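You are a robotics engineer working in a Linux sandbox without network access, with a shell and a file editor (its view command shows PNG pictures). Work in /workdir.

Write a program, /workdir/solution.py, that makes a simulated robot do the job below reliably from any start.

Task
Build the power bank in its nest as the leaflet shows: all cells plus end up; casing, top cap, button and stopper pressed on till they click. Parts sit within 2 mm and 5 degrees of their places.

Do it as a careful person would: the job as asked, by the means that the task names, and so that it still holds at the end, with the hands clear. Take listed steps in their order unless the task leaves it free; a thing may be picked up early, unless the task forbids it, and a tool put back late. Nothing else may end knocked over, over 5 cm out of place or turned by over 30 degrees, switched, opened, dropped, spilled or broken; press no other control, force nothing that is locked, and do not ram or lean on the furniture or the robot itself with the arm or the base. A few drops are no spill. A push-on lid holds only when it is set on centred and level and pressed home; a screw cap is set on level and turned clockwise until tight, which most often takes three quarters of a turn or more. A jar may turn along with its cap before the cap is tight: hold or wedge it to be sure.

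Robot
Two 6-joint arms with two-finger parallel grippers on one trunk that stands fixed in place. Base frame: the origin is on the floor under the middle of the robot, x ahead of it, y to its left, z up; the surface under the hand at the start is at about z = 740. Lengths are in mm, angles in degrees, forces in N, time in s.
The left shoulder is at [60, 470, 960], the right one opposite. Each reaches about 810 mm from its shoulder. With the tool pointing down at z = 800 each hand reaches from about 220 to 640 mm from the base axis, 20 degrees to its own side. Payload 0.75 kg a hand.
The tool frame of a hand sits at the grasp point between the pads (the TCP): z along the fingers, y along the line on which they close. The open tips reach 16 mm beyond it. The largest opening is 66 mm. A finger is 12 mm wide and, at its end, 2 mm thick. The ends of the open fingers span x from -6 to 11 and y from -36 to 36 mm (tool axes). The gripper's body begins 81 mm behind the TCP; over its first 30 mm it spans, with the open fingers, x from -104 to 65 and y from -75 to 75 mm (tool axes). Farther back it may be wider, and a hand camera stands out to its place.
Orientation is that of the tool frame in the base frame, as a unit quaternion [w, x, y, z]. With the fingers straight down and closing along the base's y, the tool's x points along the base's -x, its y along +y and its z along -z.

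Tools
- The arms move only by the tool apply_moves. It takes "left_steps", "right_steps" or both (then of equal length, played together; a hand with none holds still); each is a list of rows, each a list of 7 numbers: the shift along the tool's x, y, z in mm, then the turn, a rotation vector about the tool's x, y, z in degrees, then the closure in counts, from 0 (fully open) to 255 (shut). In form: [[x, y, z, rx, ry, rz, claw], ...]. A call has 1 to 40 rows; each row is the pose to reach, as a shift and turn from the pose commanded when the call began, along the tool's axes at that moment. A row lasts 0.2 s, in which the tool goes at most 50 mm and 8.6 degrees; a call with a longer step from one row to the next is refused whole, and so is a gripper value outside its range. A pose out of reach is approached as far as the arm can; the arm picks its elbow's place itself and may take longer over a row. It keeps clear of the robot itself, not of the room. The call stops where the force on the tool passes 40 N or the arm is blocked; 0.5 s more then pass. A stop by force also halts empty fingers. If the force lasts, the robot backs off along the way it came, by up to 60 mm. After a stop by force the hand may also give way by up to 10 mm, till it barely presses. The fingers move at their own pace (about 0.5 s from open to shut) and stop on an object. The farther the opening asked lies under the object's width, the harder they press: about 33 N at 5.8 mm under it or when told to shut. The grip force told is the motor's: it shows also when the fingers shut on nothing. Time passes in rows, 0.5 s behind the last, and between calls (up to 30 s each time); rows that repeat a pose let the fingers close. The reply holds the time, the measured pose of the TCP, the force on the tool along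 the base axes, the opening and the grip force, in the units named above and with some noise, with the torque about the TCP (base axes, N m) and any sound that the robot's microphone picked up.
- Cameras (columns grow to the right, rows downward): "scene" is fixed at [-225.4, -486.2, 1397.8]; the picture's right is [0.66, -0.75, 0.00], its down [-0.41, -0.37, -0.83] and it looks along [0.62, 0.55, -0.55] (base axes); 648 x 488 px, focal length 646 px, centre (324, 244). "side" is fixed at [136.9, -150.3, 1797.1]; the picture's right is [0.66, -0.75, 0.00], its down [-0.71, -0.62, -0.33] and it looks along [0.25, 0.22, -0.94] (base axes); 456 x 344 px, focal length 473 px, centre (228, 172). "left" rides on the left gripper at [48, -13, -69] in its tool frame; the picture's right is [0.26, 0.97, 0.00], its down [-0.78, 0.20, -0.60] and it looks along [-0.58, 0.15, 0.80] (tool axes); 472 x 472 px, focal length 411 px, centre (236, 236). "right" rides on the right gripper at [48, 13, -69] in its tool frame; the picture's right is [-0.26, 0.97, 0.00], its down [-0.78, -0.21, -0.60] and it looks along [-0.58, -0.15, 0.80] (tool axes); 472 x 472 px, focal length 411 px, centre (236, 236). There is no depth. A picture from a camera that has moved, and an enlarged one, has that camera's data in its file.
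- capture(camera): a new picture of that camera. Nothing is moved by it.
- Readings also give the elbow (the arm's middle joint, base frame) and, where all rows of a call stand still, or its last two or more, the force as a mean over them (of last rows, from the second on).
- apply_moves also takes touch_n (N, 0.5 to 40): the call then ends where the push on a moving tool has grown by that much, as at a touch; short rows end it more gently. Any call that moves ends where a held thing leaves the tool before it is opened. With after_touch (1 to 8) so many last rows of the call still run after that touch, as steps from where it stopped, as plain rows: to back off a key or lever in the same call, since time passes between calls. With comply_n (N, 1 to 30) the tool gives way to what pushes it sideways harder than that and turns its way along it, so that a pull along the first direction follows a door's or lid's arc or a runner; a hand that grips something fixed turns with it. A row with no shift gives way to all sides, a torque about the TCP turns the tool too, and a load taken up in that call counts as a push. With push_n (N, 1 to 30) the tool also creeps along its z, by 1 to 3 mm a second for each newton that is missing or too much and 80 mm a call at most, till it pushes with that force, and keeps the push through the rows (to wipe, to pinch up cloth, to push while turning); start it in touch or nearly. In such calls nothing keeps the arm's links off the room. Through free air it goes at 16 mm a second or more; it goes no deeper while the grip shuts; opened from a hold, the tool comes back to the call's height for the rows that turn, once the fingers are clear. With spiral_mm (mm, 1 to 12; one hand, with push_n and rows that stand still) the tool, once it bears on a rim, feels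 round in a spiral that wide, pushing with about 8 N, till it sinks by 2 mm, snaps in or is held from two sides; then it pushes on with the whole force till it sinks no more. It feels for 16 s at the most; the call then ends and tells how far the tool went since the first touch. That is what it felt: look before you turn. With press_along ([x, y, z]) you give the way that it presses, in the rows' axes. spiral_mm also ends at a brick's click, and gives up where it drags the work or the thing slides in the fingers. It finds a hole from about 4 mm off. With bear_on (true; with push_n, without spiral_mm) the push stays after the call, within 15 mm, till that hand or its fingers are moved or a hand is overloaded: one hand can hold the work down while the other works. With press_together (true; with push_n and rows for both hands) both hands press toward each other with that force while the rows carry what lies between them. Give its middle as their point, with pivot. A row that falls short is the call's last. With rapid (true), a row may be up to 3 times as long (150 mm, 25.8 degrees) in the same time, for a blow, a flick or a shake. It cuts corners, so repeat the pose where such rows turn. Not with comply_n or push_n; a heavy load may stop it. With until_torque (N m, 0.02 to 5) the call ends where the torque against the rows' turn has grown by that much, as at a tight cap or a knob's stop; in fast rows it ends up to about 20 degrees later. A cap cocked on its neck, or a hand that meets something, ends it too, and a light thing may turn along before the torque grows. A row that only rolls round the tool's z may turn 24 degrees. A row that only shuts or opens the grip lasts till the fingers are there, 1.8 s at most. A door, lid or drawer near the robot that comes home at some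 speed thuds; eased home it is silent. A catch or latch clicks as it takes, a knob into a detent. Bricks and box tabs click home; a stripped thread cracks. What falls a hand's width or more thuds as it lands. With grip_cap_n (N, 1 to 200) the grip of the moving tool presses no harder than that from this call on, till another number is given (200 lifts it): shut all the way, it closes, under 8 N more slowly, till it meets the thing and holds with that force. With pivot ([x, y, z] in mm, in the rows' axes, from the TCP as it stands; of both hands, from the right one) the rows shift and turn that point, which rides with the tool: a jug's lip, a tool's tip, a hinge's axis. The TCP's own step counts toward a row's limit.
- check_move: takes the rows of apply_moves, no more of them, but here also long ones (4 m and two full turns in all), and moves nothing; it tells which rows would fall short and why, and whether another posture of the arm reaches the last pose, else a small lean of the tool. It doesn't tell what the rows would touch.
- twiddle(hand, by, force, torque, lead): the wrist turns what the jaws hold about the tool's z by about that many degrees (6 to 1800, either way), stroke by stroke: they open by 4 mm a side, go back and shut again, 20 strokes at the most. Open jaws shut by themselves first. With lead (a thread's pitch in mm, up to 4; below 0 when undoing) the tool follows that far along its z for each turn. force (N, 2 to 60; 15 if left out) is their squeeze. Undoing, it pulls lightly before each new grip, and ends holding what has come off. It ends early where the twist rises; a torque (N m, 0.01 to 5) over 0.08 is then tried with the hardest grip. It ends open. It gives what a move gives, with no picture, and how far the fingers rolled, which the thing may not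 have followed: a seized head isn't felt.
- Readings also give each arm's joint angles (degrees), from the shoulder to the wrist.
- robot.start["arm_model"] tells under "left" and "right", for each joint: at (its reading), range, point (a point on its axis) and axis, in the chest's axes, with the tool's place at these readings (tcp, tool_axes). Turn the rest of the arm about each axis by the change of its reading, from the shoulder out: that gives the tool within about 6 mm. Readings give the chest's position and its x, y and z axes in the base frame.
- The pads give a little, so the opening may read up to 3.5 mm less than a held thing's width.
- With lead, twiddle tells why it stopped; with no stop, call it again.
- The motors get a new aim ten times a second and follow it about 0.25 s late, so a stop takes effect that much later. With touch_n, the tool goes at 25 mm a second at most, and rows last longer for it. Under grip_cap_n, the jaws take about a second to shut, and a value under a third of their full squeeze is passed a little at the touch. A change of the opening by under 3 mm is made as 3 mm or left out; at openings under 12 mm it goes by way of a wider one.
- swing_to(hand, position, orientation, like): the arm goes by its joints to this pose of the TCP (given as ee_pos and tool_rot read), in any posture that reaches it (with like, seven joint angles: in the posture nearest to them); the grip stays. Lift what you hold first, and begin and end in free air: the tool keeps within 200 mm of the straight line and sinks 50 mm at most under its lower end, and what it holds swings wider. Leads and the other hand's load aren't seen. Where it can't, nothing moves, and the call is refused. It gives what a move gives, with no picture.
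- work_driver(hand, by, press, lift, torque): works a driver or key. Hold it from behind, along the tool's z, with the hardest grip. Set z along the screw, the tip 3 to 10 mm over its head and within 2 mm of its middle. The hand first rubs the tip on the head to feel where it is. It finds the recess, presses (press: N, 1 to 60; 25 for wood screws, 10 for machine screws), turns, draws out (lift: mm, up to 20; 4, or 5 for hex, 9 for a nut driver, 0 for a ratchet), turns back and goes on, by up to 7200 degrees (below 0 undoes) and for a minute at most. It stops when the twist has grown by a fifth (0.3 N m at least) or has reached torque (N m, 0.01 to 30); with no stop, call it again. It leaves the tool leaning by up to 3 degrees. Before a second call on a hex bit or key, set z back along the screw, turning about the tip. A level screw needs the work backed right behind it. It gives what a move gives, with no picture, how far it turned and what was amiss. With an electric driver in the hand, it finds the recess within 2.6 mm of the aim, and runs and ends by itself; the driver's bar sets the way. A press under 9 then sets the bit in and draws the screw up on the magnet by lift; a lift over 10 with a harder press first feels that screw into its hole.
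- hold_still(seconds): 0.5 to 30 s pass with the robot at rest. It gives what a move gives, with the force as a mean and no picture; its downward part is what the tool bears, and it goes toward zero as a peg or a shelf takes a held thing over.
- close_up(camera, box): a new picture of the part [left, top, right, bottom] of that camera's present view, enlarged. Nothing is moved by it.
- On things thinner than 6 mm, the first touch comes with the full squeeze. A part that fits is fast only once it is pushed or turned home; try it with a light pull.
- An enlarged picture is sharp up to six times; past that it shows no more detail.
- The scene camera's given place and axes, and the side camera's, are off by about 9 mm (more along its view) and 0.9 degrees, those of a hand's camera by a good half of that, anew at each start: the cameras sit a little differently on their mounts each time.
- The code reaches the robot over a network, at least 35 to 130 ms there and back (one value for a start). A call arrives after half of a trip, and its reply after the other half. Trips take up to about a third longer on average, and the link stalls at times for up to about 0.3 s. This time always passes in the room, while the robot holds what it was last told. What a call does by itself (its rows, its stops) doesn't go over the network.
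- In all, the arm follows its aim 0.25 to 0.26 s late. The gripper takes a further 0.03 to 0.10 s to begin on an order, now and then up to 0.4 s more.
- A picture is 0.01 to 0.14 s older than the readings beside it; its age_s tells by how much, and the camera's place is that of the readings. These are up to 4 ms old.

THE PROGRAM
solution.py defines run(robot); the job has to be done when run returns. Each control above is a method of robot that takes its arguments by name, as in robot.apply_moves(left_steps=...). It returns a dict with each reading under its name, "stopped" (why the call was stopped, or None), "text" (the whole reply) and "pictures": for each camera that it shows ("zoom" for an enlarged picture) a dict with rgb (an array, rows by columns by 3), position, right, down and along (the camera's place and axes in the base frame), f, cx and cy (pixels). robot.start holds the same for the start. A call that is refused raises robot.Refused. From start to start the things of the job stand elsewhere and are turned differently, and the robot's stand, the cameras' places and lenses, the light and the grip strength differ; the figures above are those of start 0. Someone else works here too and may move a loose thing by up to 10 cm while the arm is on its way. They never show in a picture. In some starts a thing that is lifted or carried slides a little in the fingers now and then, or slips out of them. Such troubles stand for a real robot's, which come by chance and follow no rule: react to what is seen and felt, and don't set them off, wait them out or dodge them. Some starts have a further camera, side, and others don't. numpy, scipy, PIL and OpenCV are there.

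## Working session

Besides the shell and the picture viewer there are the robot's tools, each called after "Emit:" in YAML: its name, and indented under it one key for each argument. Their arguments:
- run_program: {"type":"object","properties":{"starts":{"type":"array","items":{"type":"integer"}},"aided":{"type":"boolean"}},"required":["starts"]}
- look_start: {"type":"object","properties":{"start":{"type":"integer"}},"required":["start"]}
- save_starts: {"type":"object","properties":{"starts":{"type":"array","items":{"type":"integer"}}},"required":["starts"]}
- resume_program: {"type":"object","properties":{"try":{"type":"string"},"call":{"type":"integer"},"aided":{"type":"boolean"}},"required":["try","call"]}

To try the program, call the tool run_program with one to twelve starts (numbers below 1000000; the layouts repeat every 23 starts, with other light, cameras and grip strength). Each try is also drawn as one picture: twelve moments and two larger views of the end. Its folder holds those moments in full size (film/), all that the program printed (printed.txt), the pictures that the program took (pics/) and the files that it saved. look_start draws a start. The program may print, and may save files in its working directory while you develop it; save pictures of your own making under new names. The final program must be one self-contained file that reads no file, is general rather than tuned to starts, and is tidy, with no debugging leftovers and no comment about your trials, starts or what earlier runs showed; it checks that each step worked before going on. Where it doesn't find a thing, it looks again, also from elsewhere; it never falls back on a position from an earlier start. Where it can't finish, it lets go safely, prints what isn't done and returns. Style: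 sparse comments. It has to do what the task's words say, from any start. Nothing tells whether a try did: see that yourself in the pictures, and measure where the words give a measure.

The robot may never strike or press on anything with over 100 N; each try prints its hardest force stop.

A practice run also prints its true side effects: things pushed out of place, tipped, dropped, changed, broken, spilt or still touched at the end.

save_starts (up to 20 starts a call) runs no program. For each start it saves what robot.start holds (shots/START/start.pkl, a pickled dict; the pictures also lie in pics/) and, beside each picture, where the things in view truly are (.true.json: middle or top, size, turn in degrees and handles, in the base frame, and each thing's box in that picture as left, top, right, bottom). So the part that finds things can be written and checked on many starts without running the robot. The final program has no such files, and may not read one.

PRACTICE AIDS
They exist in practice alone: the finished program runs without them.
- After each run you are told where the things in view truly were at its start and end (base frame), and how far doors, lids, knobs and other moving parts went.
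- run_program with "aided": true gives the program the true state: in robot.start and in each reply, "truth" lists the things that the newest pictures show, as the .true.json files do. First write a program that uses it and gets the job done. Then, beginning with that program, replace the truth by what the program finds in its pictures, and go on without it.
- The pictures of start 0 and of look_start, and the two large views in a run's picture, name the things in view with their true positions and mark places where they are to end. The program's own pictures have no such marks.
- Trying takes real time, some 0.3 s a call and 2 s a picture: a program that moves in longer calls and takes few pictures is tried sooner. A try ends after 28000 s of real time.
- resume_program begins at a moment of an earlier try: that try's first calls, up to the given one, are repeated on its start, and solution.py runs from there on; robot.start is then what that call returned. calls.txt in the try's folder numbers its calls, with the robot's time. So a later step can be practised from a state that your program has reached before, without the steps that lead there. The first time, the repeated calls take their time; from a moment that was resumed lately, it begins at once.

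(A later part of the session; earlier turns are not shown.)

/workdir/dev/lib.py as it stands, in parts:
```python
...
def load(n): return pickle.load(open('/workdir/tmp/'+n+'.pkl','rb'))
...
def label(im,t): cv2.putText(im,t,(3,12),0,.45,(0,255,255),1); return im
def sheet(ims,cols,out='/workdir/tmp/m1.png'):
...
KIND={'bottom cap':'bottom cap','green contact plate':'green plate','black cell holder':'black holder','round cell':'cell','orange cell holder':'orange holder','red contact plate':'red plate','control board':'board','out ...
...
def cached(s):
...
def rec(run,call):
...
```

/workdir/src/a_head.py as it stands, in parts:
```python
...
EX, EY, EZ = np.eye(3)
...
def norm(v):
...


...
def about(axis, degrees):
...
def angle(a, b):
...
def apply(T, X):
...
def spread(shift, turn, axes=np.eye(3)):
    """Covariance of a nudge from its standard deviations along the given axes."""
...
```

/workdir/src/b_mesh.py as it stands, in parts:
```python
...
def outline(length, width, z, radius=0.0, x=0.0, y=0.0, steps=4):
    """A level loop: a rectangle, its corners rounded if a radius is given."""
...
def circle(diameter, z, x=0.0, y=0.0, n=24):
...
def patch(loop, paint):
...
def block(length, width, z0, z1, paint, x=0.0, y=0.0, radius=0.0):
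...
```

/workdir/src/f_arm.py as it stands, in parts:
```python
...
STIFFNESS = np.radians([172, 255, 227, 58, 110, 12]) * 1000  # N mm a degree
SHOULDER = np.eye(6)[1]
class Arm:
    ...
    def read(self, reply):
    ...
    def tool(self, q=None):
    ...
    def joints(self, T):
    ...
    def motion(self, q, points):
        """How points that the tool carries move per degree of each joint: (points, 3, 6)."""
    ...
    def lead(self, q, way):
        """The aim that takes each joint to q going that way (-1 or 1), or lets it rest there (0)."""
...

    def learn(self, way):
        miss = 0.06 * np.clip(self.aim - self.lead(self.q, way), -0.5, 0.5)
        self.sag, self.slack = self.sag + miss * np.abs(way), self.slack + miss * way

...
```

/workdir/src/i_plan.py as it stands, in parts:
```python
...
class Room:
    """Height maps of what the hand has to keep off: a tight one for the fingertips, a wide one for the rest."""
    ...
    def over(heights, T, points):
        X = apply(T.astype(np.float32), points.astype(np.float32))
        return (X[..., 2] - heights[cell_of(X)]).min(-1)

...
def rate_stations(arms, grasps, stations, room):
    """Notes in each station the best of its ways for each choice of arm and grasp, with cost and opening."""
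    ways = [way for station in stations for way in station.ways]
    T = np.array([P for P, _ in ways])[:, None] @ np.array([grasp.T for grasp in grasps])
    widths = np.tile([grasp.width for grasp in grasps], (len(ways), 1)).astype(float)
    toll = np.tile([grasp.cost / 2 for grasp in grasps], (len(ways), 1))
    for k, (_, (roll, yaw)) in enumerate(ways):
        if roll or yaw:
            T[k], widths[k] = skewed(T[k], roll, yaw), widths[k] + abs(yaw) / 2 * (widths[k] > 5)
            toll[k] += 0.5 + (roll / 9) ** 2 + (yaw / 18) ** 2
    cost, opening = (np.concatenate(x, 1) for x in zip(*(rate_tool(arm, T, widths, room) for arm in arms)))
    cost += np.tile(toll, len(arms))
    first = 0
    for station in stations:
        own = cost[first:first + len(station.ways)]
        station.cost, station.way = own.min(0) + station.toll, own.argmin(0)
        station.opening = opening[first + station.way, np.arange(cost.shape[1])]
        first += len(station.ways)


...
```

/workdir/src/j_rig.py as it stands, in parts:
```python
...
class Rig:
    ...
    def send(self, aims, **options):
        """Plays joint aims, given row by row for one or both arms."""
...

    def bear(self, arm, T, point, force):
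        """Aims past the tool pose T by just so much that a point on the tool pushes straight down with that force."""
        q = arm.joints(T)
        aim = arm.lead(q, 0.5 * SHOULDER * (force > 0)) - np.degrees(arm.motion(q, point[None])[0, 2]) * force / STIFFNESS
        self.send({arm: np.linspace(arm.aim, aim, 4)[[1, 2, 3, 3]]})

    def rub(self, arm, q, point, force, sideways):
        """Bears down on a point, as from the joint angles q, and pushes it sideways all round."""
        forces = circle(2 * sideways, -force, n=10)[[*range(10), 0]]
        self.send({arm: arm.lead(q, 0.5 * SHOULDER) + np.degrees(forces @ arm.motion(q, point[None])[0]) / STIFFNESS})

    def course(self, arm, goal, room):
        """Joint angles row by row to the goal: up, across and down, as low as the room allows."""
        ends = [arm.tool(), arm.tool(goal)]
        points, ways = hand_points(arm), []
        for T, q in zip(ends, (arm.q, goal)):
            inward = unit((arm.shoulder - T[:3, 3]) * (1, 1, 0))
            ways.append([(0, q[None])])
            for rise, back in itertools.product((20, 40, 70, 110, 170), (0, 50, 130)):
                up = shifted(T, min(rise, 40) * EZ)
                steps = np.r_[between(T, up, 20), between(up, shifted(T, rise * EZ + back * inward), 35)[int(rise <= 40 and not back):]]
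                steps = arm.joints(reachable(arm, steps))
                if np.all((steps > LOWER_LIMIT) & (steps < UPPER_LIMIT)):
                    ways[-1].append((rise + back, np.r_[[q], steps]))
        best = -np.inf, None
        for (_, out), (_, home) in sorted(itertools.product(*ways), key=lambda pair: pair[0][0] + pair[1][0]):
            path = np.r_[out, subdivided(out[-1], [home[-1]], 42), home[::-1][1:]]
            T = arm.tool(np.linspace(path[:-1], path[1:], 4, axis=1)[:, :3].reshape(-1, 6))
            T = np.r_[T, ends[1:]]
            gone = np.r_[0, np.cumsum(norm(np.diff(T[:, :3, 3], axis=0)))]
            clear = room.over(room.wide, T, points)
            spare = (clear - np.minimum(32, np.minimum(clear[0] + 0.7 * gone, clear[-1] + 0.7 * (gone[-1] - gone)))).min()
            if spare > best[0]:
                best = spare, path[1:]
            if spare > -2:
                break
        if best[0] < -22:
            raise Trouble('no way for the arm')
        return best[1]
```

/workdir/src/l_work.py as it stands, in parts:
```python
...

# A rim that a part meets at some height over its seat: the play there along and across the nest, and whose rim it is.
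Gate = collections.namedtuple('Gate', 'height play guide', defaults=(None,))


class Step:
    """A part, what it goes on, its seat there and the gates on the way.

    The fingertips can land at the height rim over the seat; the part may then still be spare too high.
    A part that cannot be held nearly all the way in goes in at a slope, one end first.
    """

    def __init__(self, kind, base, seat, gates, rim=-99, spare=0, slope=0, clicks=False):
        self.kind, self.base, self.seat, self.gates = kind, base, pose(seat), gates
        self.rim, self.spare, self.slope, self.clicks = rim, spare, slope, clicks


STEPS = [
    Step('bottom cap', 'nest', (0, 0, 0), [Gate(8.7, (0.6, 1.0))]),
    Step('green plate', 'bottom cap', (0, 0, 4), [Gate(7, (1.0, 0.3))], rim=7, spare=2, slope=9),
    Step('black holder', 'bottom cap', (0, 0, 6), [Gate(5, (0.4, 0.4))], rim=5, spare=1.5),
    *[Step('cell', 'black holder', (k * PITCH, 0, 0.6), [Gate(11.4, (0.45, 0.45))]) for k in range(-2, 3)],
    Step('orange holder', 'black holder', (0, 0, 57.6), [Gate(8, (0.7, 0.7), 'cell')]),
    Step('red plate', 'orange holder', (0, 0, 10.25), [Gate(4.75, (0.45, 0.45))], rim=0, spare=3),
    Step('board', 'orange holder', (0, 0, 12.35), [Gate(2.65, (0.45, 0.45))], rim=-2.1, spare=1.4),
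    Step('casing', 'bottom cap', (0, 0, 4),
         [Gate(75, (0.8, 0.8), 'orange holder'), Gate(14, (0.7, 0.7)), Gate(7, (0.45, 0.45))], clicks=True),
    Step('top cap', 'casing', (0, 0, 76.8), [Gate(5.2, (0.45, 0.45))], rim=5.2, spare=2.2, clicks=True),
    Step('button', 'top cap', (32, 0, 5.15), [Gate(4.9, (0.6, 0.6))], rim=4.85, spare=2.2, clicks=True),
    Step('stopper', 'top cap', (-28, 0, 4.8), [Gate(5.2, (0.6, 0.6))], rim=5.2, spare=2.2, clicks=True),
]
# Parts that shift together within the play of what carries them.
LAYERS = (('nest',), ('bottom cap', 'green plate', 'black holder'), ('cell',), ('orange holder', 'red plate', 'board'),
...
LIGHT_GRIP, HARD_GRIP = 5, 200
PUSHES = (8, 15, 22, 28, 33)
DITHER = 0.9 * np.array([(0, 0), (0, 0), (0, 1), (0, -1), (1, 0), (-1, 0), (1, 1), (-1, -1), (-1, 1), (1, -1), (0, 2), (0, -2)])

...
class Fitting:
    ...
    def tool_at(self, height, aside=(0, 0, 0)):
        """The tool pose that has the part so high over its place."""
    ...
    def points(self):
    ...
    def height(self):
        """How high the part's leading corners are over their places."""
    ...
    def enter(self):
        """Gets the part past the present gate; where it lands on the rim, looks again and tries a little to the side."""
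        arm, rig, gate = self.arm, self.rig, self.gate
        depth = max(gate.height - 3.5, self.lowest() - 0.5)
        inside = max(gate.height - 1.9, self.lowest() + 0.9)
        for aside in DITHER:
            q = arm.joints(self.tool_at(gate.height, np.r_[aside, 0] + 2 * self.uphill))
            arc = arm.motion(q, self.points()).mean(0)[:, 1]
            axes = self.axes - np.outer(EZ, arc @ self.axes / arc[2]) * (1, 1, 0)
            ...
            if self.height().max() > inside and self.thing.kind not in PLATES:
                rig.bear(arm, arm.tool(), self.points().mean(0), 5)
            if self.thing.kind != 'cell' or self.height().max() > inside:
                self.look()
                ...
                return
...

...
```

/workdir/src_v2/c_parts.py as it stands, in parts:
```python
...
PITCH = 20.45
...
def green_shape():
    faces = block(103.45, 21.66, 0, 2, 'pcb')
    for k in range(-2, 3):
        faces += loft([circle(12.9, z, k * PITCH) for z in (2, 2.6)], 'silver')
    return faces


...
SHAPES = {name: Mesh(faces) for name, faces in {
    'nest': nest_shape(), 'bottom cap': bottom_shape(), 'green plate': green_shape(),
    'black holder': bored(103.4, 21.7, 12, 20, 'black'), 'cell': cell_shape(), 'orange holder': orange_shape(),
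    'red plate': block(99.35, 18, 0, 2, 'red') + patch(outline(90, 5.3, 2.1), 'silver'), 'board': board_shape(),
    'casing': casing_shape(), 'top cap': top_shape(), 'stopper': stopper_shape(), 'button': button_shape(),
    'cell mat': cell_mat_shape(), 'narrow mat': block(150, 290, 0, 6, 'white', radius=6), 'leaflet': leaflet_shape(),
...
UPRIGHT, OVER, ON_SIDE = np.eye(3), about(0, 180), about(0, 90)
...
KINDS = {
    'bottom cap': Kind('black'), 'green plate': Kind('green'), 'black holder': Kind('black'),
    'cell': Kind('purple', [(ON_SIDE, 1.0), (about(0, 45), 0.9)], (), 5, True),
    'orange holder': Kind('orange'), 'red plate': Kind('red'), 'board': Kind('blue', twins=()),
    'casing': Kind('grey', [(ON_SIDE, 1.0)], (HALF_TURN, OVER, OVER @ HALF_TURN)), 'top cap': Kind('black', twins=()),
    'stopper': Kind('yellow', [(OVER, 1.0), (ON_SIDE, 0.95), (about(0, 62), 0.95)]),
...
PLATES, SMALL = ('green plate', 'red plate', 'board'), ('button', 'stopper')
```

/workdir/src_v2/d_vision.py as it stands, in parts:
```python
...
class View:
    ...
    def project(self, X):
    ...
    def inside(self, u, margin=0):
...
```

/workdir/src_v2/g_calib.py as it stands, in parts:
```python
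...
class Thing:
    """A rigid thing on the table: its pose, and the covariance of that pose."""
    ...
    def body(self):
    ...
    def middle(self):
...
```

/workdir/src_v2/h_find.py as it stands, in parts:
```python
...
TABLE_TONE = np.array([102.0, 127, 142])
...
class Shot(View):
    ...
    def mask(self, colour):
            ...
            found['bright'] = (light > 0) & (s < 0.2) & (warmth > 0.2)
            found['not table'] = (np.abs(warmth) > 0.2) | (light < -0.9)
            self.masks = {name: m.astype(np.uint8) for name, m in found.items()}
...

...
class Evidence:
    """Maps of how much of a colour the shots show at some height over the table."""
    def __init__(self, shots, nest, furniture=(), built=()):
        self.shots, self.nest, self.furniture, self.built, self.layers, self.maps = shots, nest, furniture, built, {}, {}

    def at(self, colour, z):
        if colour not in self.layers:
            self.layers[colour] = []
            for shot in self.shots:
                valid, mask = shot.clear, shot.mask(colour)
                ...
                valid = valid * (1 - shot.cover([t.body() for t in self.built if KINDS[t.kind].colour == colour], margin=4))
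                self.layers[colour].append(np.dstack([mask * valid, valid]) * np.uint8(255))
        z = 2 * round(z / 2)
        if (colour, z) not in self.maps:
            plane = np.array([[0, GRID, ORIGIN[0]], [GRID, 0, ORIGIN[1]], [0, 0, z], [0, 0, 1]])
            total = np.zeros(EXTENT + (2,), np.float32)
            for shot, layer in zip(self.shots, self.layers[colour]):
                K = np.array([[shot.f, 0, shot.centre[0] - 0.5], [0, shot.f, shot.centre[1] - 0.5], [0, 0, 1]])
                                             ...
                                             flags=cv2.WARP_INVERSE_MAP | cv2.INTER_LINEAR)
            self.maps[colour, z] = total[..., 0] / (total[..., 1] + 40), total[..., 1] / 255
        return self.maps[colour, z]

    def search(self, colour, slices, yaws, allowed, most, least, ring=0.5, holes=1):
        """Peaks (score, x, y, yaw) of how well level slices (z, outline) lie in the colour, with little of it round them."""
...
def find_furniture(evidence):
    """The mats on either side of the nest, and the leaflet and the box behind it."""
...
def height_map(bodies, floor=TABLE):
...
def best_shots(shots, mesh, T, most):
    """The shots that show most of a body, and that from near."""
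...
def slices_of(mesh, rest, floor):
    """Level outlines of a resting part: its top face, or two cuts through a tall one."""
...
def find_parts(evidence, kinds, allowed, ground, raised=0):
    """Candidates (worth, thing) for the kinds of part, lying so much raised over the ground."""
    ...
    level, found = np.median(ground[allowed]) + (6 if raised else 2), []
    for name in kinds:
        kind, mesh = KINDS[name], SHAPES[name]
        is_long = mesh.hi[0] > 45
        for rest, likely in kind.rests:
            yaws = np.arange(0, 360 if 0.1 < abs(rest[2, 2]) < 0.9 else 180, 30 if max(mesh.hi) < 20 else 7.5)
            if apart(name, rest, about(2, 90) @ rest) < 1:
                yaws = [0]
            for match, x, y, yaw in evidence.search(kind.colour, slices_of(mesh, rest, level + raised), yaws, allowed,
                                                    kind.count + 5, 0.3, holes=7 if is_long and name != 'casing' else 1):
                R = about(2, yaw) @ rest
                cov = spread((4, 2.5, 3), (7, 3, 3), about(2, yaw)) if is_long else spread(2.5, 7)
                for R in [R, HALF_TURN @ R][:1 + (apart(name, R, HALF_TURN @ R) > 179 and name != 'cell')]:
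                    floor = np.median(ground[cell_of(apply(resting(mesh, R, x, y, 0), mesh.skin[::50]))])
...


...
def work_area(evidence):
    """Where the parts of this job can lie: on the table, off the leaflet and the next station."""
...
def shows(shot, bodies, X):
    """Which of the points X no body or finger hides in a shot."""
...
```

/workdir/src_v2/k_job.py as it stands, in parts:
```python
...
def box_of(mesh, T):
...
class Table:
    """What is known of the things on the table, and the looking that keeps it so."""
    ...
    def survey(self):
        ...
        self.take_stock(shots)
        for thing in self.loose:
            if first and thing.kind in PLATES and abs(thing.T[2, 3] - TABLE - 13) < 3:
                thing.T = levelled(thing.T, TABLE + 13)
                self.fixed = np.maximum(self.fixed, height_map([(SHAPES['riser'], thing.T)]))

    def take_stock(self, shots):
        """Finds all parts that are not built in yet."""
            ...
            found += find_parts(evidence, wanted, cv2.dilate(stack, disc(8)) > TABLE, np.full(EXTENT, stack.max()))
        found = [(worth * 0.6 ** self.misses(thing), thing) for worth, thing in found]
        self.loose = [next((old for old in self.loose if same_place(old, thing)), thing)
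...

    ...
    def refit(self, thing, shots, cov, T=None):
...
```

```bash
cd /workdir; grep "^\[" runs/029_start13/log.txt | awk -F'[][]' '$2>=775 && $2<=1030' | grep -v "locate\|DIP" | cut -c1-120 | sed 's/^\[\([0-9]*\)\] /\1 /; s/\] yaw.*//' | head -90; python3 - <<'E'
import pickle,glob
f=sorted(glob.glob('/workdir/runs/029_start13/shots/*'))[-1]
d=pickle.load(open(f,'rb'))
for t in d['truth']:
    if t['name'] in('top cap','power button','dust stopper'): print(f[-8:],{k:t[k] for k in ('name','centre','size','foot_top_z') if k in t})
E
```

```text
779 stack casing s0.88 n129 moved [ 1.3  0.9 -0.1 -0.   0.   0.1] [487.6 -26.2 794.9
784 stack casing s0.45 n345 moved [-1.1 -0.9  0.1 -0.   0.   0. ] [486.4 -27.1 795.1
784 stack casing s0.50 n348 moved [-0.1 -0.   0.  -0.   0.  -0. ] [487.5 -26.2 795. 
784 LOOK top cap h [8.3 9.1 8.7 9.6] off [[0.5, 0.6], [-0.5, -0.9]]
799 stack casing s0.49 n355 moved [ 0.4 -0.1  0.2  0.1  0.1 -0.1] [488.  -26.3 795.2
799 LOOK top cap h [6.1 5.6 6.1 5.6] off [[0.9, 1.7], [4.1, 1.4]]
802 stack casing s0.48 n365 moved [ 0.  -0.1  0.1 -0.   0.   0. ] [487.9 -26.4 795.1
802 LOOK top cap h [13.  12.5 13.2 12.7] off [[-0.3, 0.5], [5.2, 2.3]]
812 stack casing s0.47 n376 moved [-0.1  0.3  0.5 -0.   0.7  0. ] [488.3 -26.1 795.5
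812 LOOK top cap h [5.6 4.5 5.8 4.7] off [[-0.1, -0.0], [2.5, 2.2]]
815 stack casing s0.49 n363 moved [-0.2  0.1  0.1  0.   0.  -0. ] [487.7 -26.  795.1
815 LOOK top cap h [10.9 11.1 11.5 11.7] off [[-1.0, -0.8], [3.5, 2.8]]
827 stack casing s0.31 n374 moved [ 1.6 -0.3  0.6 -0.   0.3  0. ] [489.4 -26.3 795.6
827 LOOK top cap h [4.9 5.2 5.2 5.5] off [[-0.3, -0.3], [2.4, 2.5]]
830 stack casing s0.48 n443 moved [-1.2 -0.  -0.3  0.  -0.1  0.1] [488.  -26.4 794.7
830 LOOK top cap h [13.2 13.4 14.  14.2] off [[-0.5, -0.4], [6.3, 5.9]]
836 stack casing s0.49 n350 moved [-0.6  0.   0.  -0.1  0.1 -0.1] [487.6 -26.3 795. 
836 LOOK top cap h [5.3 5.3 5.6 5.7] off [[-0.2, -0.3], [1.1, 1.3]]
839 stack casing s0.49 n361 moved [-0.1 -0.   0.  -0.   0.  -0. ] [487.4 -26.3 795. 
839 LOOK top cap h [11.9 11.9 12.4 12.5] off [[-0.4, -0.4], [3.1, 3.4]]
854 stack casing s0.49 n355 moved [ 0.2  0.3 -0.1 -0.   0.2 -0.1] [487.8 -26.  794.9
854 LOOK top cap h [5.  5.5 5.3 5.8] off [[1.4, 1.5], [2.8, 2.5]]
857 stack casing s0.47 n369 moved [ 0.  -0.  -0.1 -0.  -0.  -0. ] [487.6 -26.  794.9
857 LOOK top cap h [13.1 13.4 13.9 14.2] off [[0.2, 0.3], [4.8, 4.4]]
865 stack casing s0.49 n348 moved [ 0.1  0.5 -0.   0.1  0.1 -0.1] [487.8 -25.6 795. 
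865 LOOK top cap h [0.4 1.  2.5 3.1] off [[0.1, 0.3], [0.5, 0.1]]
865 ENTERED top cap 5.2 [0.4 1.  2.5 3.1] low 0.3
866 LOWERED top cap [2.3 2.4 2.9 3.1]
872 PRESSED top cap False
877 SEEN top cap z [0.7 1.1 0.8 1.2] xy [[1.1, -0.5], [1.2, -0.8]] TRUE [490, -25, 836
891 PRESSED top cap False
904 PRESSED top cap False
918 PRESSED top cap False
919 BUILT top cap 13 sim 1131 real 2225 cpu 79 mem 523
919 PICK button right cost 2.6 last at [-0.8  0.   6.8] z [-0.38  0.   -0.92] 26.8 26.8
930 stack top cap s0.60 n290 moved [-0.5  0.3  0.2 -0.2 -0.2  0.3] [486.6 -26.4 836. 
935 stack top cap s0.82 n466 moved [ 0.7 -0.7  0.3  0.   0.6 -0.1] [487.4 -27.1 836.1
935 stack top cap s0.76 n575 moved [ 0.1 -0.  -0.1 -0.1  0.1 -0.1] [486.7 -26.4 835.7
935 LOOK button h [10.4] off [[-0.2, -0.2], [0.5, 0.5]]
940 stack top cap s0.73 n525 moved [ 0.3  0.2 -0.6 -0.2  0.2  0. ] [487.  -26.3 835.2
940 LOOK button h [2.9] off [[0.2, 0.2], [0.2, 0.2]]
940 ENTERED button 4.9 [2.9] low 2.4
940 LOWERED button [2.9]
945 SEEN button z [0.8] xy [[-0.2, 0.0], [-0.2, 0.0]] TRUE [490, 7, 844
958 PRESSED button False
970 PRESSED button False
987 PRESSED button False
988 BUILT button 14 sim 1228 real 2387 cpu 80 mem 523
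988 PICK stopper right cost 2.5 last at [-0.5  0.   6.7] z [-0.26  0.   -0.97] 24.1 24.1
1000 stack top cap s0.68 n233 moved [-0.   0.6 -0.3  0.  -0.  -0.1] [487.  -25.7 835.5
1005 stack top cap s0.89 n430 moved [ 0.7 -0.4 -0.3 -0.   0.6  0. ] [487.7 -26.1 835.5
1005 stack top cap s0.85 n522 moved [-0.  -0.   0.   0.   0.1  0. ] [486.9 -25.7 835.8
1005 LOOK stopper h [15.7] off [[1.6, 1.6], [-2.5, -2.5]]
1013 stack top cap s0.84 n486 moved [-0.4 -0.5  0.1  0.1 -0.  -0.1] [486.5 -26.2 836. 
1013 LOOK stopper h [2.8] off [[-0.3, -0.3], [-0.4, -0.4]]
1013 ENTERED stopper 5.2 [2.8] low 0.0
1014 LOWERED stopper [0.7]
1020 PRESSED stopper False
1025 SEEN stopper z [0.6] xy [[-0.1, 0.8], [-0.1, 0.8]] TRUE [490, -53, 843
1025.pkl {'name': 'top cap', 'centre': [490.0, -25.0, 836.0], 'size': [110.0, 29.0, 10.0], 'foot_top_z': [831.0, 841.0]}
1025.pkl {'name': 'power button', 'centre': [490.0, 7.0, 843.0], 'size': [13.0, 13.0, 12.0], 'foot_top_z': [837.0, 849.0]}
1025.pkl {'name': 'dust stopper', 'centre': [490.0, -53.0, 843.0], 'size': [17.0, 10.0, 12.0], 'foot_top_z': [837.0, 849.0]}
```

```bash
cd /workdir; awk '/^\[784\] LOOK/,/^\[839\] LOOK/' runs/029_start13/log.txt | grep -v stack | cut -c1-165 | sed 's/ w 2.*//'
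```

```text
[784] LOOK top cap h [8.3 9.1 8.7 9.6] off [[0.5, 0.6], [-0.5, -0.9]]
   785 t998 r n4 [489.7, -28.0, 857.4] F [9.9, 6.9, -1.2]
   786 t999 r n1 [489.6, -26.4, 860.9] F [-5.9, -4.3, -1.4]
   787 t1000 r n1 [489.7, -26.2, 860.3] F [7.3, 6.9, -1.0]
   788 t1001 r n1 [489.6, -26.8, 859.6] F [8.5, 7.6, -1.5]
   789 t1002 r n1 [489.5, -27.6, 858.8] F [8.7, 7.3, -0.7]
   790 t1002 r n1 [489.6, -28.0, 858.8] F [-5.5, -4.7, -1.3]
   791 t1003 r n1 [489.8, -27.9, 859.0] F [-1.5, -1.4, -0.8]
   792 t1004 r n1 [489.1, -26.6, 859.1] F [2.0, 1.6, 1.1]
   793 t1005 r n1 [489.2, -26.7, 859.2] F [3.7, 2.0, -2.5]
   794 t1006 r n1 [488.1, -28.5, 857.3] F [3.7, 3.4, -2.4]
   795 t1006 r n1 [490.8, -29.1, 860.8] F [-5.3, -4.7, -1.0]
[795] DIP
   796 t1008 r n5 [491.3, -29.7, 857.2] F [-6.2, -4.2, 5.0]
   797 t1009 r n4 [491.4, -29.6, 857.2] F [-1.6, 0.0, 6.3]
[799] locate top cap s0.47 n636 moved [ 0.3  0.2 -1.4  0.1 -1.1  1.1] [490.6 -27.6 841.7] yaw 91.0 tilt 1.0 TRUE [493, -26, 841] yaw 92 tilt 2
[799] LOOK top cap h [6.1 5.6 6.1 5.6] off [[0.9, 1.7], [4.1, 1.4]]
   800 t1011 r n3 [492.3, -28.7, 863.9] F [-1.2, -2.2, -3.7]
[802] locate top cap s0.46 n631 moved [ 0.1  0.1  0.3 -0.   0.1 -0. ] [491.6 -26.6 848.7] yaw 91.1 tilt 1.0 TRUE [495, -25, 848] yaw 92 tilt 2
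[802] LOOK top cap h [13.  12.5 13.2 12.7] off [[-0.3, 0.5], [5.2, 2.3]]
   803 t1013 r n4 [489.6, -28.4, 858.9] F [6.2, 4.4, -2.3]
   804 t1014 r n1 [489.6, -28.4, 859.0] F [-1.7, -1.6, -0.7]
   805 t1014 r n1 [489.5, -28.1, 859.3] F [-1.9, -2.2, -1.7]
   806 t1015 r n1 [489.8, -27.8, 859.4] F [-2.4, -2.2, -1.0]
   807 t1016 r n1 [489.4, -28.7, 857.0] F [0.6, 0.4, 1.6]
   808 t1017 r n1 [489.2, -28.1, 858.1] F [-8.0, -6.0, -0.3]
[808] DIP
   809 t1018 r n4 [490.9, -28.2, 856.7] F [-6.8, -6.6, 4.8]
   810 t1020 r n4 [491.0, -28.1, 856.8] F [-0.3, 0.4, 6.2]
[812] locate top cap s0.52 n540 moved [ 0.2 -0.2 -0.7 -0.  -2.7  0.1] [490.  -26.1 841. ] yaw 89.7 tilt 2.2 TRUE [493, -25, 841] yaw 90 tilt 0
[812] LOOK top cap h [5.6 4.5 5.8 4.7] off [[-0.1, -0.0], [2.5, 2.2]]
   813 t1022 r n3 [491.9, -27.2, 862.6] F [3.6, 2.8, -2.3]
[815] locate top cap s0.52 n641 moved [-0.2  0.1  0.3  0.1  2.6 -0. ] [490.9 -25.2 847.1] yaw 89.9 tilt 0.4 TRUE [494, -24, 847] yaw 90 tilt 0
[815] LOOK top cap h [10.9 11.1 11.5 11.7] off [[-1.0, -0.8], [3.5, 2.8]]
   816 t1023 r n3 [490.5, -29.6, 858.7] F [8.9, 7.7, -1.1]
   817 t1024 r n1 [489.0, -28.1, 858.8] F [6.7, 5.7, 1.6]
   818 t1025 r n1 [489.2, -28.6, 859.0] F [8.3, 7.5, -1.4]
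   819 t1026 r n1 [489.5, -29.2, 858.8] F [2.7, 2.1, -0.7]
   820 t1026 r n1 [489.8, -29.1, 859.5] F [-7.4, -4.7, -0.5]
   821 t1027 r n1 [490.2, -28.6, 857.8] F [-7.5, -6.0, -0.8]
   822 t1028 r n1 [489.8, -28.1, 858.1] F [-2.3, -2.1, -0.2]
   823 t1029 r n1 [490.1, -28.3, 858.3] F [-2.4, -1.9, -1.7]
[823] DIP
   824 t1030 r n4 [491.9, -28.5, 856.8] F [-6.0, -5.4, 3.7]
   825 t1032 r n4 [492.8, -28.3, 856.5] F [5.1, 4.3, 8.9]
[827] locate top cap s0.52 n639 moved [ 0.  -0.1 -0.1 -0.6 -0.1  0. ] [491.7 -26.1 841. ] yaw 89.5 tilt 0.5 TRUE [494, -25, 841] yaw 90 tilt 0
[827] LOOK top cap h [4.9 5.2 5.2 5.5] off [[-0.3, -0.3], [2.4, 2.5]]
   828 t1033 r n3 [495.4, -28.2, 865.0] F [-1.0, -1.0, -3.0]
[830] locate top cap s0.60 n634 moved [-0.2 -0.   0.   0.1  0.3  0.2] [494.2 -26.  849.5] yaw 89.9 tilt 0.6 TRUE [497, -25, 849] yaw 90 tilt 1
[830] LOOK top cap h [13.2 13.4 14.  14.2] off [[-0.5, -0.4], [6.3, 5.9]]
   831 t1035 r n4 [491.1, -28.9, 858.6] F [8.8, 7.2, -1.2]
   832 t1036 r n1 [488.9, -28.5, 858.4] F [6.2, 5.7, -1.9]
[832] DIP
   833 t1037 r n4 [489.4, -28.4, 856.6] F [-3.0, -2.6, 3.5]
   834 t1039 r n4 [489.6, -28.4, 856.6] F [-3.5, -3.2, 4.1]
[836] locate top cap s0.46 n634 moved [ 0.2  0.1  0.3  0.1 -0.3 -0.1] [488.7 -26.1 841.3] yaw 89.5 tilt 0.2 TRUE [491, -25, 841] yaw 90 tilt 1
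[836] LOOK top cap h [5.3 5.3 5.6 5.7] off [[-0.2, -0.3], [1.1, 1.3]]
   837 t1040 r n3 [491.4, -28.4, 863.1] F [5.2, 4.7, -2.6]
[839] locate top cap s0.47 n638 moved [ 0.2  0.1  0.2 -0.   0.  -0.1] [490.7 -26.  848. ] yaw 89.5 tilt 0.3 TRUE [494, -25, 848] yaw 90 tilt 1
[839] LOOK top cap h [11.9 11.9 12.4 12.5] off [[-0.4, -0.4], [3.1, 3.4]]
```

```bash
cd /workdir; python3 - <<'E'
p='src/l_work.py'; s=open(p).read()
a=s.index("# A rim that a part meets"); b=s.index("class Step:")
s=s[:a]+'''# A rim that a part meets at some height over its seat: the play there along and across the nest,
# how hard the part may be rubbed about on it, and whose rim it is.
Gate = collections.namedtuple('Gate', 'height play rub guide', defaults=(0, None))


'''+s[b:]
a=s.index("STEPS = ["); b=s.index("# Parts that shift together")
s=s[:a]+'''STEPS = [
    Step('bottom cap', 'nest', (0, 0, 0), [Gate(8.7, (0.6, 1.0), 4.5)]),
    Step('green plate', 'bottom cap', (0, 0, 4), [Gate(7, (1.0, 0.3))], rim=7, spare=2, slope=9),
    Step('black holder', 'bottom cap', (0, 0, 5.6), [Gate(5.4, (0.45, 0.45), 4.5)], rim=5.4, spare=1.5),
    *[Step('cell', 'black holder', (k * PITCH, 0, 0.8), [Gate(11.2, (0.55, 0.55), 3)]) for k in range(-2, 3)],
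    Step('orange holder', 'black holder', (0, 0, 56.1), [Gate(9.1, (0.7, 0.7), 2.2, 'cell')]),
    Step('red plate', 'orange holder', (0, 0, 10.25), [Gate(4.75, (0.45, 0.45))], rim=0, spare=3),
    Step('board', 'orange holder', (0, 0, 11.85), [Gate(3.15, (0.45, 0.45))], rim=-1.6, spare=1.9),
    Step('casing', 'bottom cap', (0, 0, 4),
         [Gate(73, (0.8, 0.8), 0, 'orange holder'), Gate(13.6, (0.9, 0.9), 7.5), Gate(7, (0.7, 0.7), 7.5)], clicks=True),
    Step('top cap', 'casing', (0, 0, 76.8), [Gate(5.2, (0.55, 0.55), 4.5)], rim=5.2, spare=2.2, clicks=True),
    Step('button', 'top cap', (32, 0, 5.15), [Gate(4.9, (0.6, 0.6), 3)], rim=4.85, spare=2.2, clicks=True),
    Step('stopper', 'top cap', (-28, 0, 4.8), [Gate(5.2, (0.6, 0.6), 3)], rim=5.2, spare=2.2, clicks=True),
]
'''+s[b:]
s=s.replace("PUSHES = (8, 15, 22, 28, 33)\n","PUSHES, RUBS = (8, 15, 22, 28, 33), (1.5, 2.2, 3, 4.5, 6, 7.5)\n")
s=s.replace("""                rig.bear(arm, arm.tool(), self.points().mean(0), 5)
            if self.thing.kind != 'cell'""","""                middle = self.tool_at(self.height().mean(), np.r_[aside, 0])
                rig.bear(arm, middle, self.points().mean(0), 5)
                for sideways in RUBS:
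                    if sideways <= gate.rub and self.height().mean() > inside:
                        rig.rub(arm, middle, self.points().mean(0), 5, sideways)
            if self.thing.kind != 'cell'""")
s=s.replace("DITHER = 0.9 * np.array([(0, 0), (0, 0), (0, 1), (0, -1), (1, 0), (-1, 0), (1, 1), (-1, -1), (-1, 1), (1, -1), (0, 2), (0, -2)])",
"DITHER = 0.9 * np.array([(0, 0), (0, 0), (0, -1), (0, 1), (1, 0), (-1, 0), (0, -2), (0, 2)])")
s=s.replace('"""Gets the part past the present gate; where it lands on the rim, looks again and tries a little to the side."""','"""Gets the part past the present gate; where it lands on the rim, feels round, looks again and tries to one side."""')
open(p,'w').write(s)
p='src/j_rig.py'; s=open(p).read()
a=s.index("    def bear(self"); b=s.index("    def course(")
s=s[:a]+'''    def bear(self, arm, T, point, force):
        """Makes a point on the tool push straight down with that force."""
        self.send({arm: np.linspace(arm.aim, arm.pushing(T, point, -force * EZ), 4)[[1, 2, 3, 3]]})

    def rub(self, arm, T, point, force, sideways):
        """Bears down on a point and pushes it sideways, once all round."""
        forces = np.roll(circle(2 * sideways, -force, n=8), int(2 * sideways), 0)
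        self.send({arm: arm.pushing(T, point, np.r_[forces, forces[:1], [-force * EZ]])})

'''+s[b:]
open(p,'w').write(s)
p='src/f_arm.py'; s=open(p).read()
s=s.replace("""    def learn(self, way):""",'''    def pushing(self, T, point, force):
        """The aim that lies just so far past the tool pose T that a point on the tool pushes with that force."""
        q = self.joints(T)
        return self.lead(q, 0.5 * SHOULDER * force.any()) + np.degrees(force @ self.motion(q, point[None])[0]) / STIFFNESS

    def learn(self, way):''')
open(p,'w').write(s)
p='src/c_parts.py'; s=open(p).read()
s=s.replace("block(103.45, 21.66, 0, 2, 'pcb')","block(103.45, 21.66, 0, 1.6, 'pcb')").replace("for z in (2, 2.6)], 'silver')","for z in (1.6, 2.4)], 'silver')")
s=s.replace("block(99.35, 18, 0, 2, 'red') + patch(outline(90, 5.3, 2.1), 'silver')","block(99.35, 18, 0, 1.6, 'red') + patch(outline(90, 5.3, 1.7), 'silver')")
open(p,'w').write(s)
E
grep "^\[" runs/029_start22/log.txt | awk -F'[][]' '$2>=806 && $2<=870' | cut -c1-260; ls runs/029_start22/shots | awk '$1>="0815" && $1<"0845"' | tr '\n' ' '
cat > dev/t44.py <<'E'
import sys; sys.path.insert(0,'/workdir/dev')
from lib import *
ims=[]
for f in sorted(glob.glob('/workdir/runs/029_start22/shots/*')):
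    c=int(f[-8:-4])
    if not 818<c<840: continue
    v=rec('029_start22',c); T=v.near('casing'); u=v.project(box_of(SHAPES['casing'],T))
    if not v.inside(u).any(): continue
    lo=np.maximum(u.min(0)-15,0).astype(int); hi=np.minimum(u.max(0)+15,472).astype(int)
    some=v.soft[::4,::4]; h,s,vv=cv2.split(cv2.cvtColor(some/255,cv2.COLOR_RGB2HSV)); table=(h>180)&(h<225)&(s>.18)&(s<.5)&(vv>.3); v.balance=(TABLE_TONE/np.median(some[table],0)).astype(np.float32)
    im=np.ascontiguousarray(v.rgb[...,::-1]); m=np.dstack([v.mask('grey'),v.mask('black'),v.mask('not table')])*255
    both=np.vstack([im[lo[1]:hi[1],lo[0]:hi[0]],m[lo[1]:hi[1],lo[0]:hi[0]]]); ims.append(label(cv2.resize(both,None,fx=440/both.shape[0],fy=440/both.shape[0]),str(c)))
sheet(ims,5)
E
OMP_NUM_THREADS=1 timeout 60 python3 dev/t44.py
```

```text
[806] locate casing s0.50 n358 moved [ 0.1 -0.1 -2.9 -0.8 -1.  -0.2] [495.1  78.4 894.2] yaw 88.1 tilt 3.0 TRUE [493, 75, 895] yaw -92 tilt 3
[806] PUT casing
[809] locate casing s0.42 n353 moved [-0.2  0.3  0.6 -0.3 -0.4  0.2] [347.1 144.8 804.8] yaw -59.7 tilt 0.3 TRUE [345, 142, 805] yaw 120 tilt 0
[818] AUDIT 11
[837] STOCK 3 top cap [ 401 -326  745] 3; button [469  -8 746] 0; stopper [283 -83 746] 0
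[837] TROUBLE Lost('no casing is in sight') in ['choose']
[842] AUDIT 11
[861] STOCK 3 top cap [ 401 -326  745] 3; button [469  -8 746] 0; stopper [283 -83 746] 0
[861] TROUBLE Lost('no casing is in sight') in ['choose']
[865] AUDIT 11
0816.pkl 0818.pkl 0821.pkl 0822.pkl 0824.pkl 0825.pkl 0827.pkl 0828.pkl 0830.pkl 0831.pkl 0833.pkl 0834.pkl 0836.pkl 0837.pkl 0839.pkl 0842.pkl Traceback (most recent call last):
  File "/workdir/dev/t44.py", line 7, in <module>
    v=rec('029_start22',c); T=v.near('casing'); u=v.project(box_of(SHAPES['casing'],T))
                              ~~~~~~^^^^^^^^^^
  File "/workdir/dev/lib.py", line 88, in <lambda>
    v.near=lambda kind,X=None:min((T for k,T in v.all if k==kind),key=lambda T:norm(T[:3,3]-(X if X is not None else [T2 for k2,T2 in v.all if k2=='nest'][0][:3,3])))
                              ~~~^^^^^^^^^^^^^^^^^^^^^^^^^^^^^^^^^^^^^^^^^^^^^^^^^^^^^^^^^^^^^^^^^^^^^^^^^^^^^^^^^^^^^^^^^^^^^^^^^^^^^^^^^^^^^^^^^^^^^^^^^^^^^^^^^^^^^
ValueError: min() iterable argument is empty
```

```bash
cd /workdir; sed -i 's/818<c<840/818<c<838/' dev/t44.py; OMP_NUM_THREADS=1 timeout 60 python3 dev/t44.py && echo ok
```

```text
ok
```

View /workdir/tmp/m1.png

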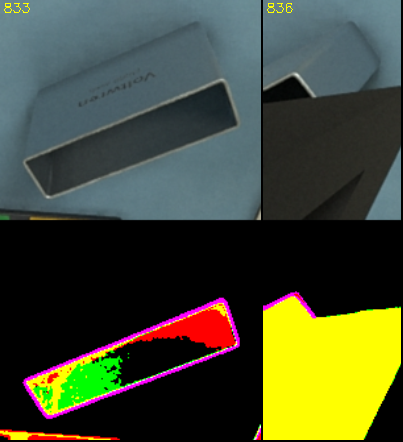

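```bash
cd /workdir; python3 - <<'E'
p='src/h_find.py'; s=open(p).read()
s=s.replace("""            found['not table'] =""","""            found['dark'] = (light < -0.5) & (s < 0.45)
            found['not table'] =""")
s=s.replace("""        self.shots, self.nest, self.furniture, self.built, self.layers, self.maps = shots, nest, furniture, built, {}, {}

    def at(self, colour, z):
        if colour not in self.layers:
            self.layers[colour] = []
""","""        self.shots, self.nest, self.furniture, self.built, self.colour = shots, nest, furniture, built, None

    def at(self, colour, z):
        if colour != self.colour:
            self.colour, self.layers, self.maps = colour, [], {}
""")
s=s.replace("self.layers[colour].append(","self.layers.append(").replace("if (colour, z) not in self.maps:","if z not in self.maps:")
s=s.replace("zip(self.shots, self.layers[colour])","zip(self.shots, self.layers)").replace("self.maps[colour, z]","self.maps[z]")
s=s.replace("""    for name in kinds:
        kind, mesh = KINDS[name], SHAPES[name]
        is_long = mesh.hi[0] > 45
        for rest, likely in kind.rests:
""","""    for name in sorted(kinds, key=lambda name: KINDS[name].colour):
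        kind, mesh = KINDS[name], SHAPES[name]
        is_long = mesh.hi[0] > 45
        looks = [(rest, likely, kind.colour, slices_of(mesh, rest, level + raised)) for rest, likely in kind.rests]
        if name == 'casing':
            # Standing on the bare table it mirrors that, and only its mouth shows.
            looks.append((UPRIGHT, 1.0, 'dark', [(level + 80, outline(108, 26, 0)[:, :2])]))
        for rest, likely, colour, slices in looks:
""")
s=s.replace("""evidence.search(kind.colour, slices_of(mesh, rest, level + raised), yaws, allowed,
                                                    kind.count + 5, 0.3, holes=7 if is_long and name != 'casing' else 1):
                R = about(2, yaw) @ rest
                cov = spread((4, 2.5, 3), (7, 3, 3), about(2, yaw)) if is_long else spread(2.5, 7)
""","""evidence.search(colour, slices, yaws, allowed, kind.count + 5, 0.3,
                                                    holes=7 if is_long and name != 'casing' else 1):
                R, turn = about(2, yaw) @ rest, (1, 1, 3) if name == 'casing' and rest is UPRIGHT else (7, 3, 3)
                cov = spread((4, 2.5, 3), turn, about(2, yaw)) if is_long else spread(2.5, 7)
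""")
open(p,'w').write(s)
p='src/k_job.py'; s=open(p).read()
s=s.replace("""        found = [(worth * 0.6""","""        for thing in self.loose:
            fit = self.refit(thing, best_shots(shots, *thing.body(), 4), spread(1.5, 1))
            found.append((0.14 if fit.points < 30 else 0.9 * fit.score * (fit.score > 0.35), thing))
        found = [(worth * 0.6""")
open(p,'w').write(s)
p='src/i_plan.py'; s=open(p).read()
s=s.replace("""        X = apply(T.astype(np.float32), points.astype(np.float32))
        return""","""        if T.size > 16 * 1500:
            return np.concatenate([Room.over(heights, some, points) for some in np.array_split(T, len(T) // 1000)])
        X = apply(T.astype(np.float32), points.astype(np.float32))
        return""")
s=s.replace('''with cost and opening."""
    ways = [way for station in stations for way in station.ways]
''','''with cost and opening."""
    ways = [way for station in stations for way in station.ways]
    if len(stations) > 1 and len(ways) * len(grasps) > 60000:
        for some in (stations[::2], stations[1::2]):
            rate_stations(arms, grasps, some, room)
        return
''')
open(p,'w').write(s)
E
cat dev/sim.py | head -60; cat dev/t3[0-9].py | grep -n "find_parts" | head -3
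```

```text
# control-flow / planning test with ideal kinematics and no vision
exec(open('/workdir/dev/lib.py').read())
import traceback
s=int(sys.argv[1]); A,S,T,nest,F,L=layout(s); st=survey(s)[0]
ev=Evidence(S,nest); ev.furniture=[nest]+[f for f in F if f.kind not in('riser','nest')]; AREA=work_area(ev)
class R:
    class Refused(Exception): pass
    def __init__(s):
        s.start=st; s.r=dict(st,text=''); s.T={}; s.n=0; s.t=0; s.p=0
        for h in('left','right'):
            q=s.r[h+'_tool_rot']; s.T[h]=pose(s.r[h+'_ee_pos'],Rotation.from_quat(q[1:]+q[:1]).as_matrix())
    def put(s,h,T):
        s.T[h]=T; q=Rotation.from_matrix(T[:3,:3]).as_quat(); s.r[h+'_ee_pos']=list(T[:3,3]); s.r[h+'_tool_rot']=[q[3],*q[:3]]
        j=solve_joints(np.array([60,470 if h=='left' else -470,960.]),T); assert np.isfinite(j).all()
        s.r[h+'_joint angles']=list(np.insert(j*([-1,1,1,-1,1,-1] if h=='left' else 1),2,0))
    def swing_to(s,hand,position,orientation,like): s.put(hand,pose(position,Rotation.from_quat(np.roll(orientation,-1)).as_matrix())); return s.r
    def apply_moves(s,left_steps=None,right_steps=None,**kw):
        s.n+=1; s.r=dict(s.r,stopped=None); s.t+=.5+.2*len(left_steps or right_steps)
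        for h,rows in(('left',left_steps),('right',right_steps)):
            if rows is None: continue
            rows=np.array(rows); assert 1<=len(rows)<=40 and np.isfinite(rows).all()
            Ts=np.r_[[np.eye(4)],pose(rows[:,:3],rot(rows[:,3:6]))]; D=inv(Ts[:-1])@Ts[1:]
            assert norm(D[:,:3,3]).max()<=50 and norm(rotvec(D[:,:3,:3])).max()<=8.6
            s.put(h,s.T[h]@Ts[-1]); s.r[h+'_grip_width']=np.interp(rows[-1,6],CLAW_COUNTS[::-1],CLAW_WIDTHS[::-1]) or W[0]
        return s.r
    def capture(s,camera): s.p+=1; return s.r
    def close_up(s,camera,box): s.p+=1; return dict(s.r,pictures={'zoom':s.r['pictures'][camera]})
W=[0]
Arm.lead=lambda s,q,w:q+0; Arm.learn=lambda s,w:0
def fi(s,views,group,guess,cov,*a,**k): s.T,s.score,s.points=guess,.7,300
Fit.__init__=fi; plus_sign=lambda *a:1; label_ink=lambda *a:1
def bear(s,arm,T,p,f): s.clicks+=f>=15
Rig.bear=bear
def sv(j):
    if j.nest: raise KeyboardInterrupt('resurvey')
    sh=j.sweep(); j.windows={x.arm:1-x.cover(x.fingers(),margin=4) for x in sh[:2]}; j.nest,j.area,j.loose=nest,AREA,L; j.furniture=[nest]+[f for f in F if f.kind!='nest']; j.fixed=height_map([t.body() for t in j.furniture])
Table.survey=sv
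_e=Table.examine_small
def es(j,t): T=t.T; _e(j,t); t.T=T
Table.examine_small=es; outline_match=lambda *a:1
_p=Builder.pick; out=[]
def pk(j,l):
    W[0]=l.grasp.width; out.append('%s%s%s(%.0f)'%(l.thing.kind[:3]+l.thing.kind[-1],l.arm.name[0].upper(),'' if l.last else '*',l.cost)); _p(j,l)
Builder.pick=pk
_a=Builder.advance
def adv(j):
    try: _a(j)
    except Exception as e:
        out.append('!'+repr(e)+str([f.name for f in traceback.extract_tb(e.__traceback__)][-4:]))
        if not isinstance(e,Trouble): traceback.print_exc(); raise KeyboardInterrupt
        if sum(o[0]=='!' for o in out)>3: raise KeyboardInterrupt
        raise
Builder.advance=adv
r=R(); t=time.process_time()
try: run(r)
except KeyboardInterrupt as e: out.append('ABORT')
print(s,' '.join(out),'| calls',r.n,'sim %.0f'%r.t,'pics',r.p,'cpu %.0f'%(time.process_time()-t))
```

```bash
cd /workdir; cat > dev/stock.py <<'E'
exec(open('/workdir/dev/lib.py').read())
import resource
for s in map(int,sys.argv[1:]):
    A,S,T,nest=cached(s); t0=time.process_time()
    j=Table.__new__(Table); j.arms=A; j.loose,j.built,j.missed=[],[],[]; ev=Evidence(S,nest); ev.furniture=j.furniture=[nest]+find_furniture(ev); j.nest,j.area=nest,work_area(ev); j.fixed=height_map([t.body() for t in j.furniture])
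    j.take_stock(S); off=np.median([t.middle()-min((x['centre'] for x in T if KIND.get(x['name'])==t.kind),key=lambda c:norm(t.middle()-c),default=t.middle()) for t in j.loose],0); bad=[]
    for t in j.loose:
        x=min((x for x in T if KIND.get(x['name'])==t.kind),key=lambda x:norm(t.middle()-x['centre']),default=None)
        if x is None: bad.append((t.kind,'untold')); continue
        d=t.middle()-x['centre']-off; tilt=angle(t.T[:3,2],EZ); dt=min(abs(tilt-x['tilt']),abs(180-tilt-x['tilt']))
        if norm(d)>4 or dt>6 and t.kind not in SMALL: bad.append((t.kind,d.round(),round(tilt),x['tilt']))
    print(s,len(j.loose),bad,'cpu %.0f mem %d'%(time.process_time()-t0,resource.getrusage(0).ru_maxrss/1024),flush=True)
E
cat > dev/t45.py <<'E'
exec(open('/workdir/dev/lib.py').read())
for lo,hi in((820,838),(843,862)):
    S=[]
    for f in sorted(glob.glob('/workdir/runs/029_start22/shots/*')):
        c=int(f[-8:-4])
        if lo<c<hi:
            v=rec('029_start22',c); some=v.soft[::4,::4]; h,s,vv=cv2.split(cv2.cvtColor(some/255,cv2.COLOR_RGB2HSV)); table=(h>180)&(h<225)&(s>.18)&(s<.5)&(vv>.3); v.balance=(TABLE_TONE/np.median(some[table],0)).astype(np.float32); S.append(v)
    F=[Thing(k,T) for k,T in v.all if k not in KINDS]; nest=next(t for t in F if t.kind=='nest')
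    ev=Evidence(S,nest,F); print([(round(w,2),t.middle().round(),round(angle(t.T[:3,2],EZ))) for w,t in find_parts(ev,['casing'],work_area(ev),np.minimum(height_map([t.body() for t in F]),746))])
E
export OMP_NUM_THREADS=1; (timeout 500 python3 dev/stock.py 0 1 2 3 4 5 6 7 8 9 10 11 > tmp/s1.txt 2>&1 &  timeout 100 python3 dev/t45.py; timeout 400 python3 dev/stock.py 12 13 14 15 16 17 18 19 20 21 22 > tmp/s2.txt 2>&1; wait); cat tmp/s1.txt tmp/s2.txt
```

```text
[(np.float64(0.01), array([801., 398., 785.]), 0), (np.float64(0.01), array([802., 441., 785.]), 0), (np.float64(0.0), array([802., 478., 786.]), 0), (np.float64(0.03), array([ 808., -109.,  789.]), 1), (np.float64(0.02), array([ 804., -167.,  787.]), 0), (np.float64(0.0), array([817., 364., 782.]), 0), (np.float64(0.05), array([818., 389., 756.]), 95), (np.float64(0.02), array([819., 436., 762.]), 90), (np.float64(0.04), array([819., 483., 762.]), 113), (np.float64(0.04), array([ 815., -148.,  758.]), 90), (np.float64(0.06), array([ 690., -343.,  754.]), 92), (np.float64(0.06), array([ 684., -285.,  749.]), 101), (np.float64(0.33), array([349., 142., 779.]), 1), (np.float64(0.13), array([ 348., -322.,  776.]), 0), (np.float64(0.13), array([636.,  -1., 781.]), 1), (np.float64(0.09), array([329., 175., 781.]), 0), (np.float64(0.11), array([365., 116., 779.]), 1), (np.float64(0.1), array([634.,  34., 782.]), 1)]
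[(np.float64(0.07), array([ 803., -177.,  785.]), 1), (np.float64(0.01), array([803., 425., 786.]), 0), (np.float64(0.08), array([ 807., -135.,  781.]), 1), (np.float64(0.0), array([816., 492., 782.]), 0), (np.float64(0.03), array([818., 396., 783.]), 2), (np.float64(0.07), array([ 815., -214.,  786.]), 1), (np.float64(0.03), array([816., 436., 755.]), 95), (np.float64(0.01), array([816., 484., 755.]), 90), (np.float64(0.01), array([ 816., -186.,  754.]), 92), (np.float64(0.07), array([ 812., -100.,  760.]), 88), (np.float64(0.05), array([ 683., -338.,  758.]), 92), (np.float64(0.04), array([ 682., -284.,  758.]), 93), (np.float64(0.23), array([349., 142., 779.]), 0), (np.float64(0.1), array([ 345., -298.,  779.]), 3), (np.float64(0.11), array([368., 109., 779.]), 0), (np.float64(0.11), array([634.,   5., 781.]), 2), (np.float64(0.05), array([ 389., -304.,  781.]), 0), (np.float64(0.06), array([593., -18., 782.]), 0)]
0 15 [('green plate', array([5., 1., 0.]), 2, 0), ('orange holder', array([7., 1., 0.]), 1, 0), ('red plate', array([-4.,  1.,  2.]), 1, 0), ('casing', array([ 7., -2., -0.]), 93, 93), ('top cap', array([-6., -2., -1.]), 2, 0), ('cell', array([-4., -3., -1.]), 90, 90), ('cell', array([-5., -3., -0.]), 1, 0)] cpu 12 mem 342
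1 15 [] cpu 11 mem 348
2 15 [('stopper', array([ 0., -0.,  5.]), 178, 0)] cpu 10 mem 353
3 15 [('black holder', array([ 5., -0.,  0.]), 1, 0), ('casing', array([4., 0., 1.]), 90, 90)] cpu 11 mem 353
4 15 [] cpu 11 mem 353
5 15 [] cpu 12 mem 353
6 15 [] cpu 11 mem 353
7 15 [('button', array([-0., -1.,  4.]), 176, 0), ('bottom cap', array([ 0., -4.,  2.]), 0, 0)] cpu 12 mem 353
8 15 [] cpu 11 mem 353
9 15 [('bottom cap', array([ 3., -0., -4.]), 4, 5)] cpu 12 mem 353
10 15 [('button', array([-0., -1.,  4.]), 179, 0), ('bottom cap', array([-4., -0., -1.]), 4, 8)] cpu 11 mem 356
11 15 [('stopper', array([0., 1., 4.]), 179, 0)] cpu 12 mem 375
12 15 [('cell', array([-1., -0.,  4.]), 0, 0), ('cell', array([-2., -0.,  4.]), 1, 0)] cpu 11 mem 344
13 15 [('casing', array([ 4., -1., -1.]), 0, 0)] cpu 11 mem 350
14 15 [('cell', array([-5., -1.,  1.]), 0, 0), ('orange holder', array([5., 0., 1.]), 4, 5)] cpu 11 mem 354
15 15 [('red plate', array([ 4.,  0., -5.]), 5, 0), ('board', array([ 1.,  0., -1.]), 13, 0)] cpu 11 mem 354
16 15 [] cpu 11 mem 354
17 15 [] cpu 11 mem 381
18 15 [('button', array([ 0., -0.,  4.]), 179, 0), ('bottom cap', array([ 2.,  0., -0.]), 7, 16)] cpu 12 mem 381
19 15 [('button', array([-0., -0.,  4.]), 177, 0)] cpu 11 mem 381
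20 15 [('stopper', array([0., 1., 4.]), 178, 0)] cpu 11 mem 381
21 15 [('casing', array([-4., -0.,  1.]), 90, 90)] cpu 12 mem 381
22 15 [] cpu 11 mem 381
```

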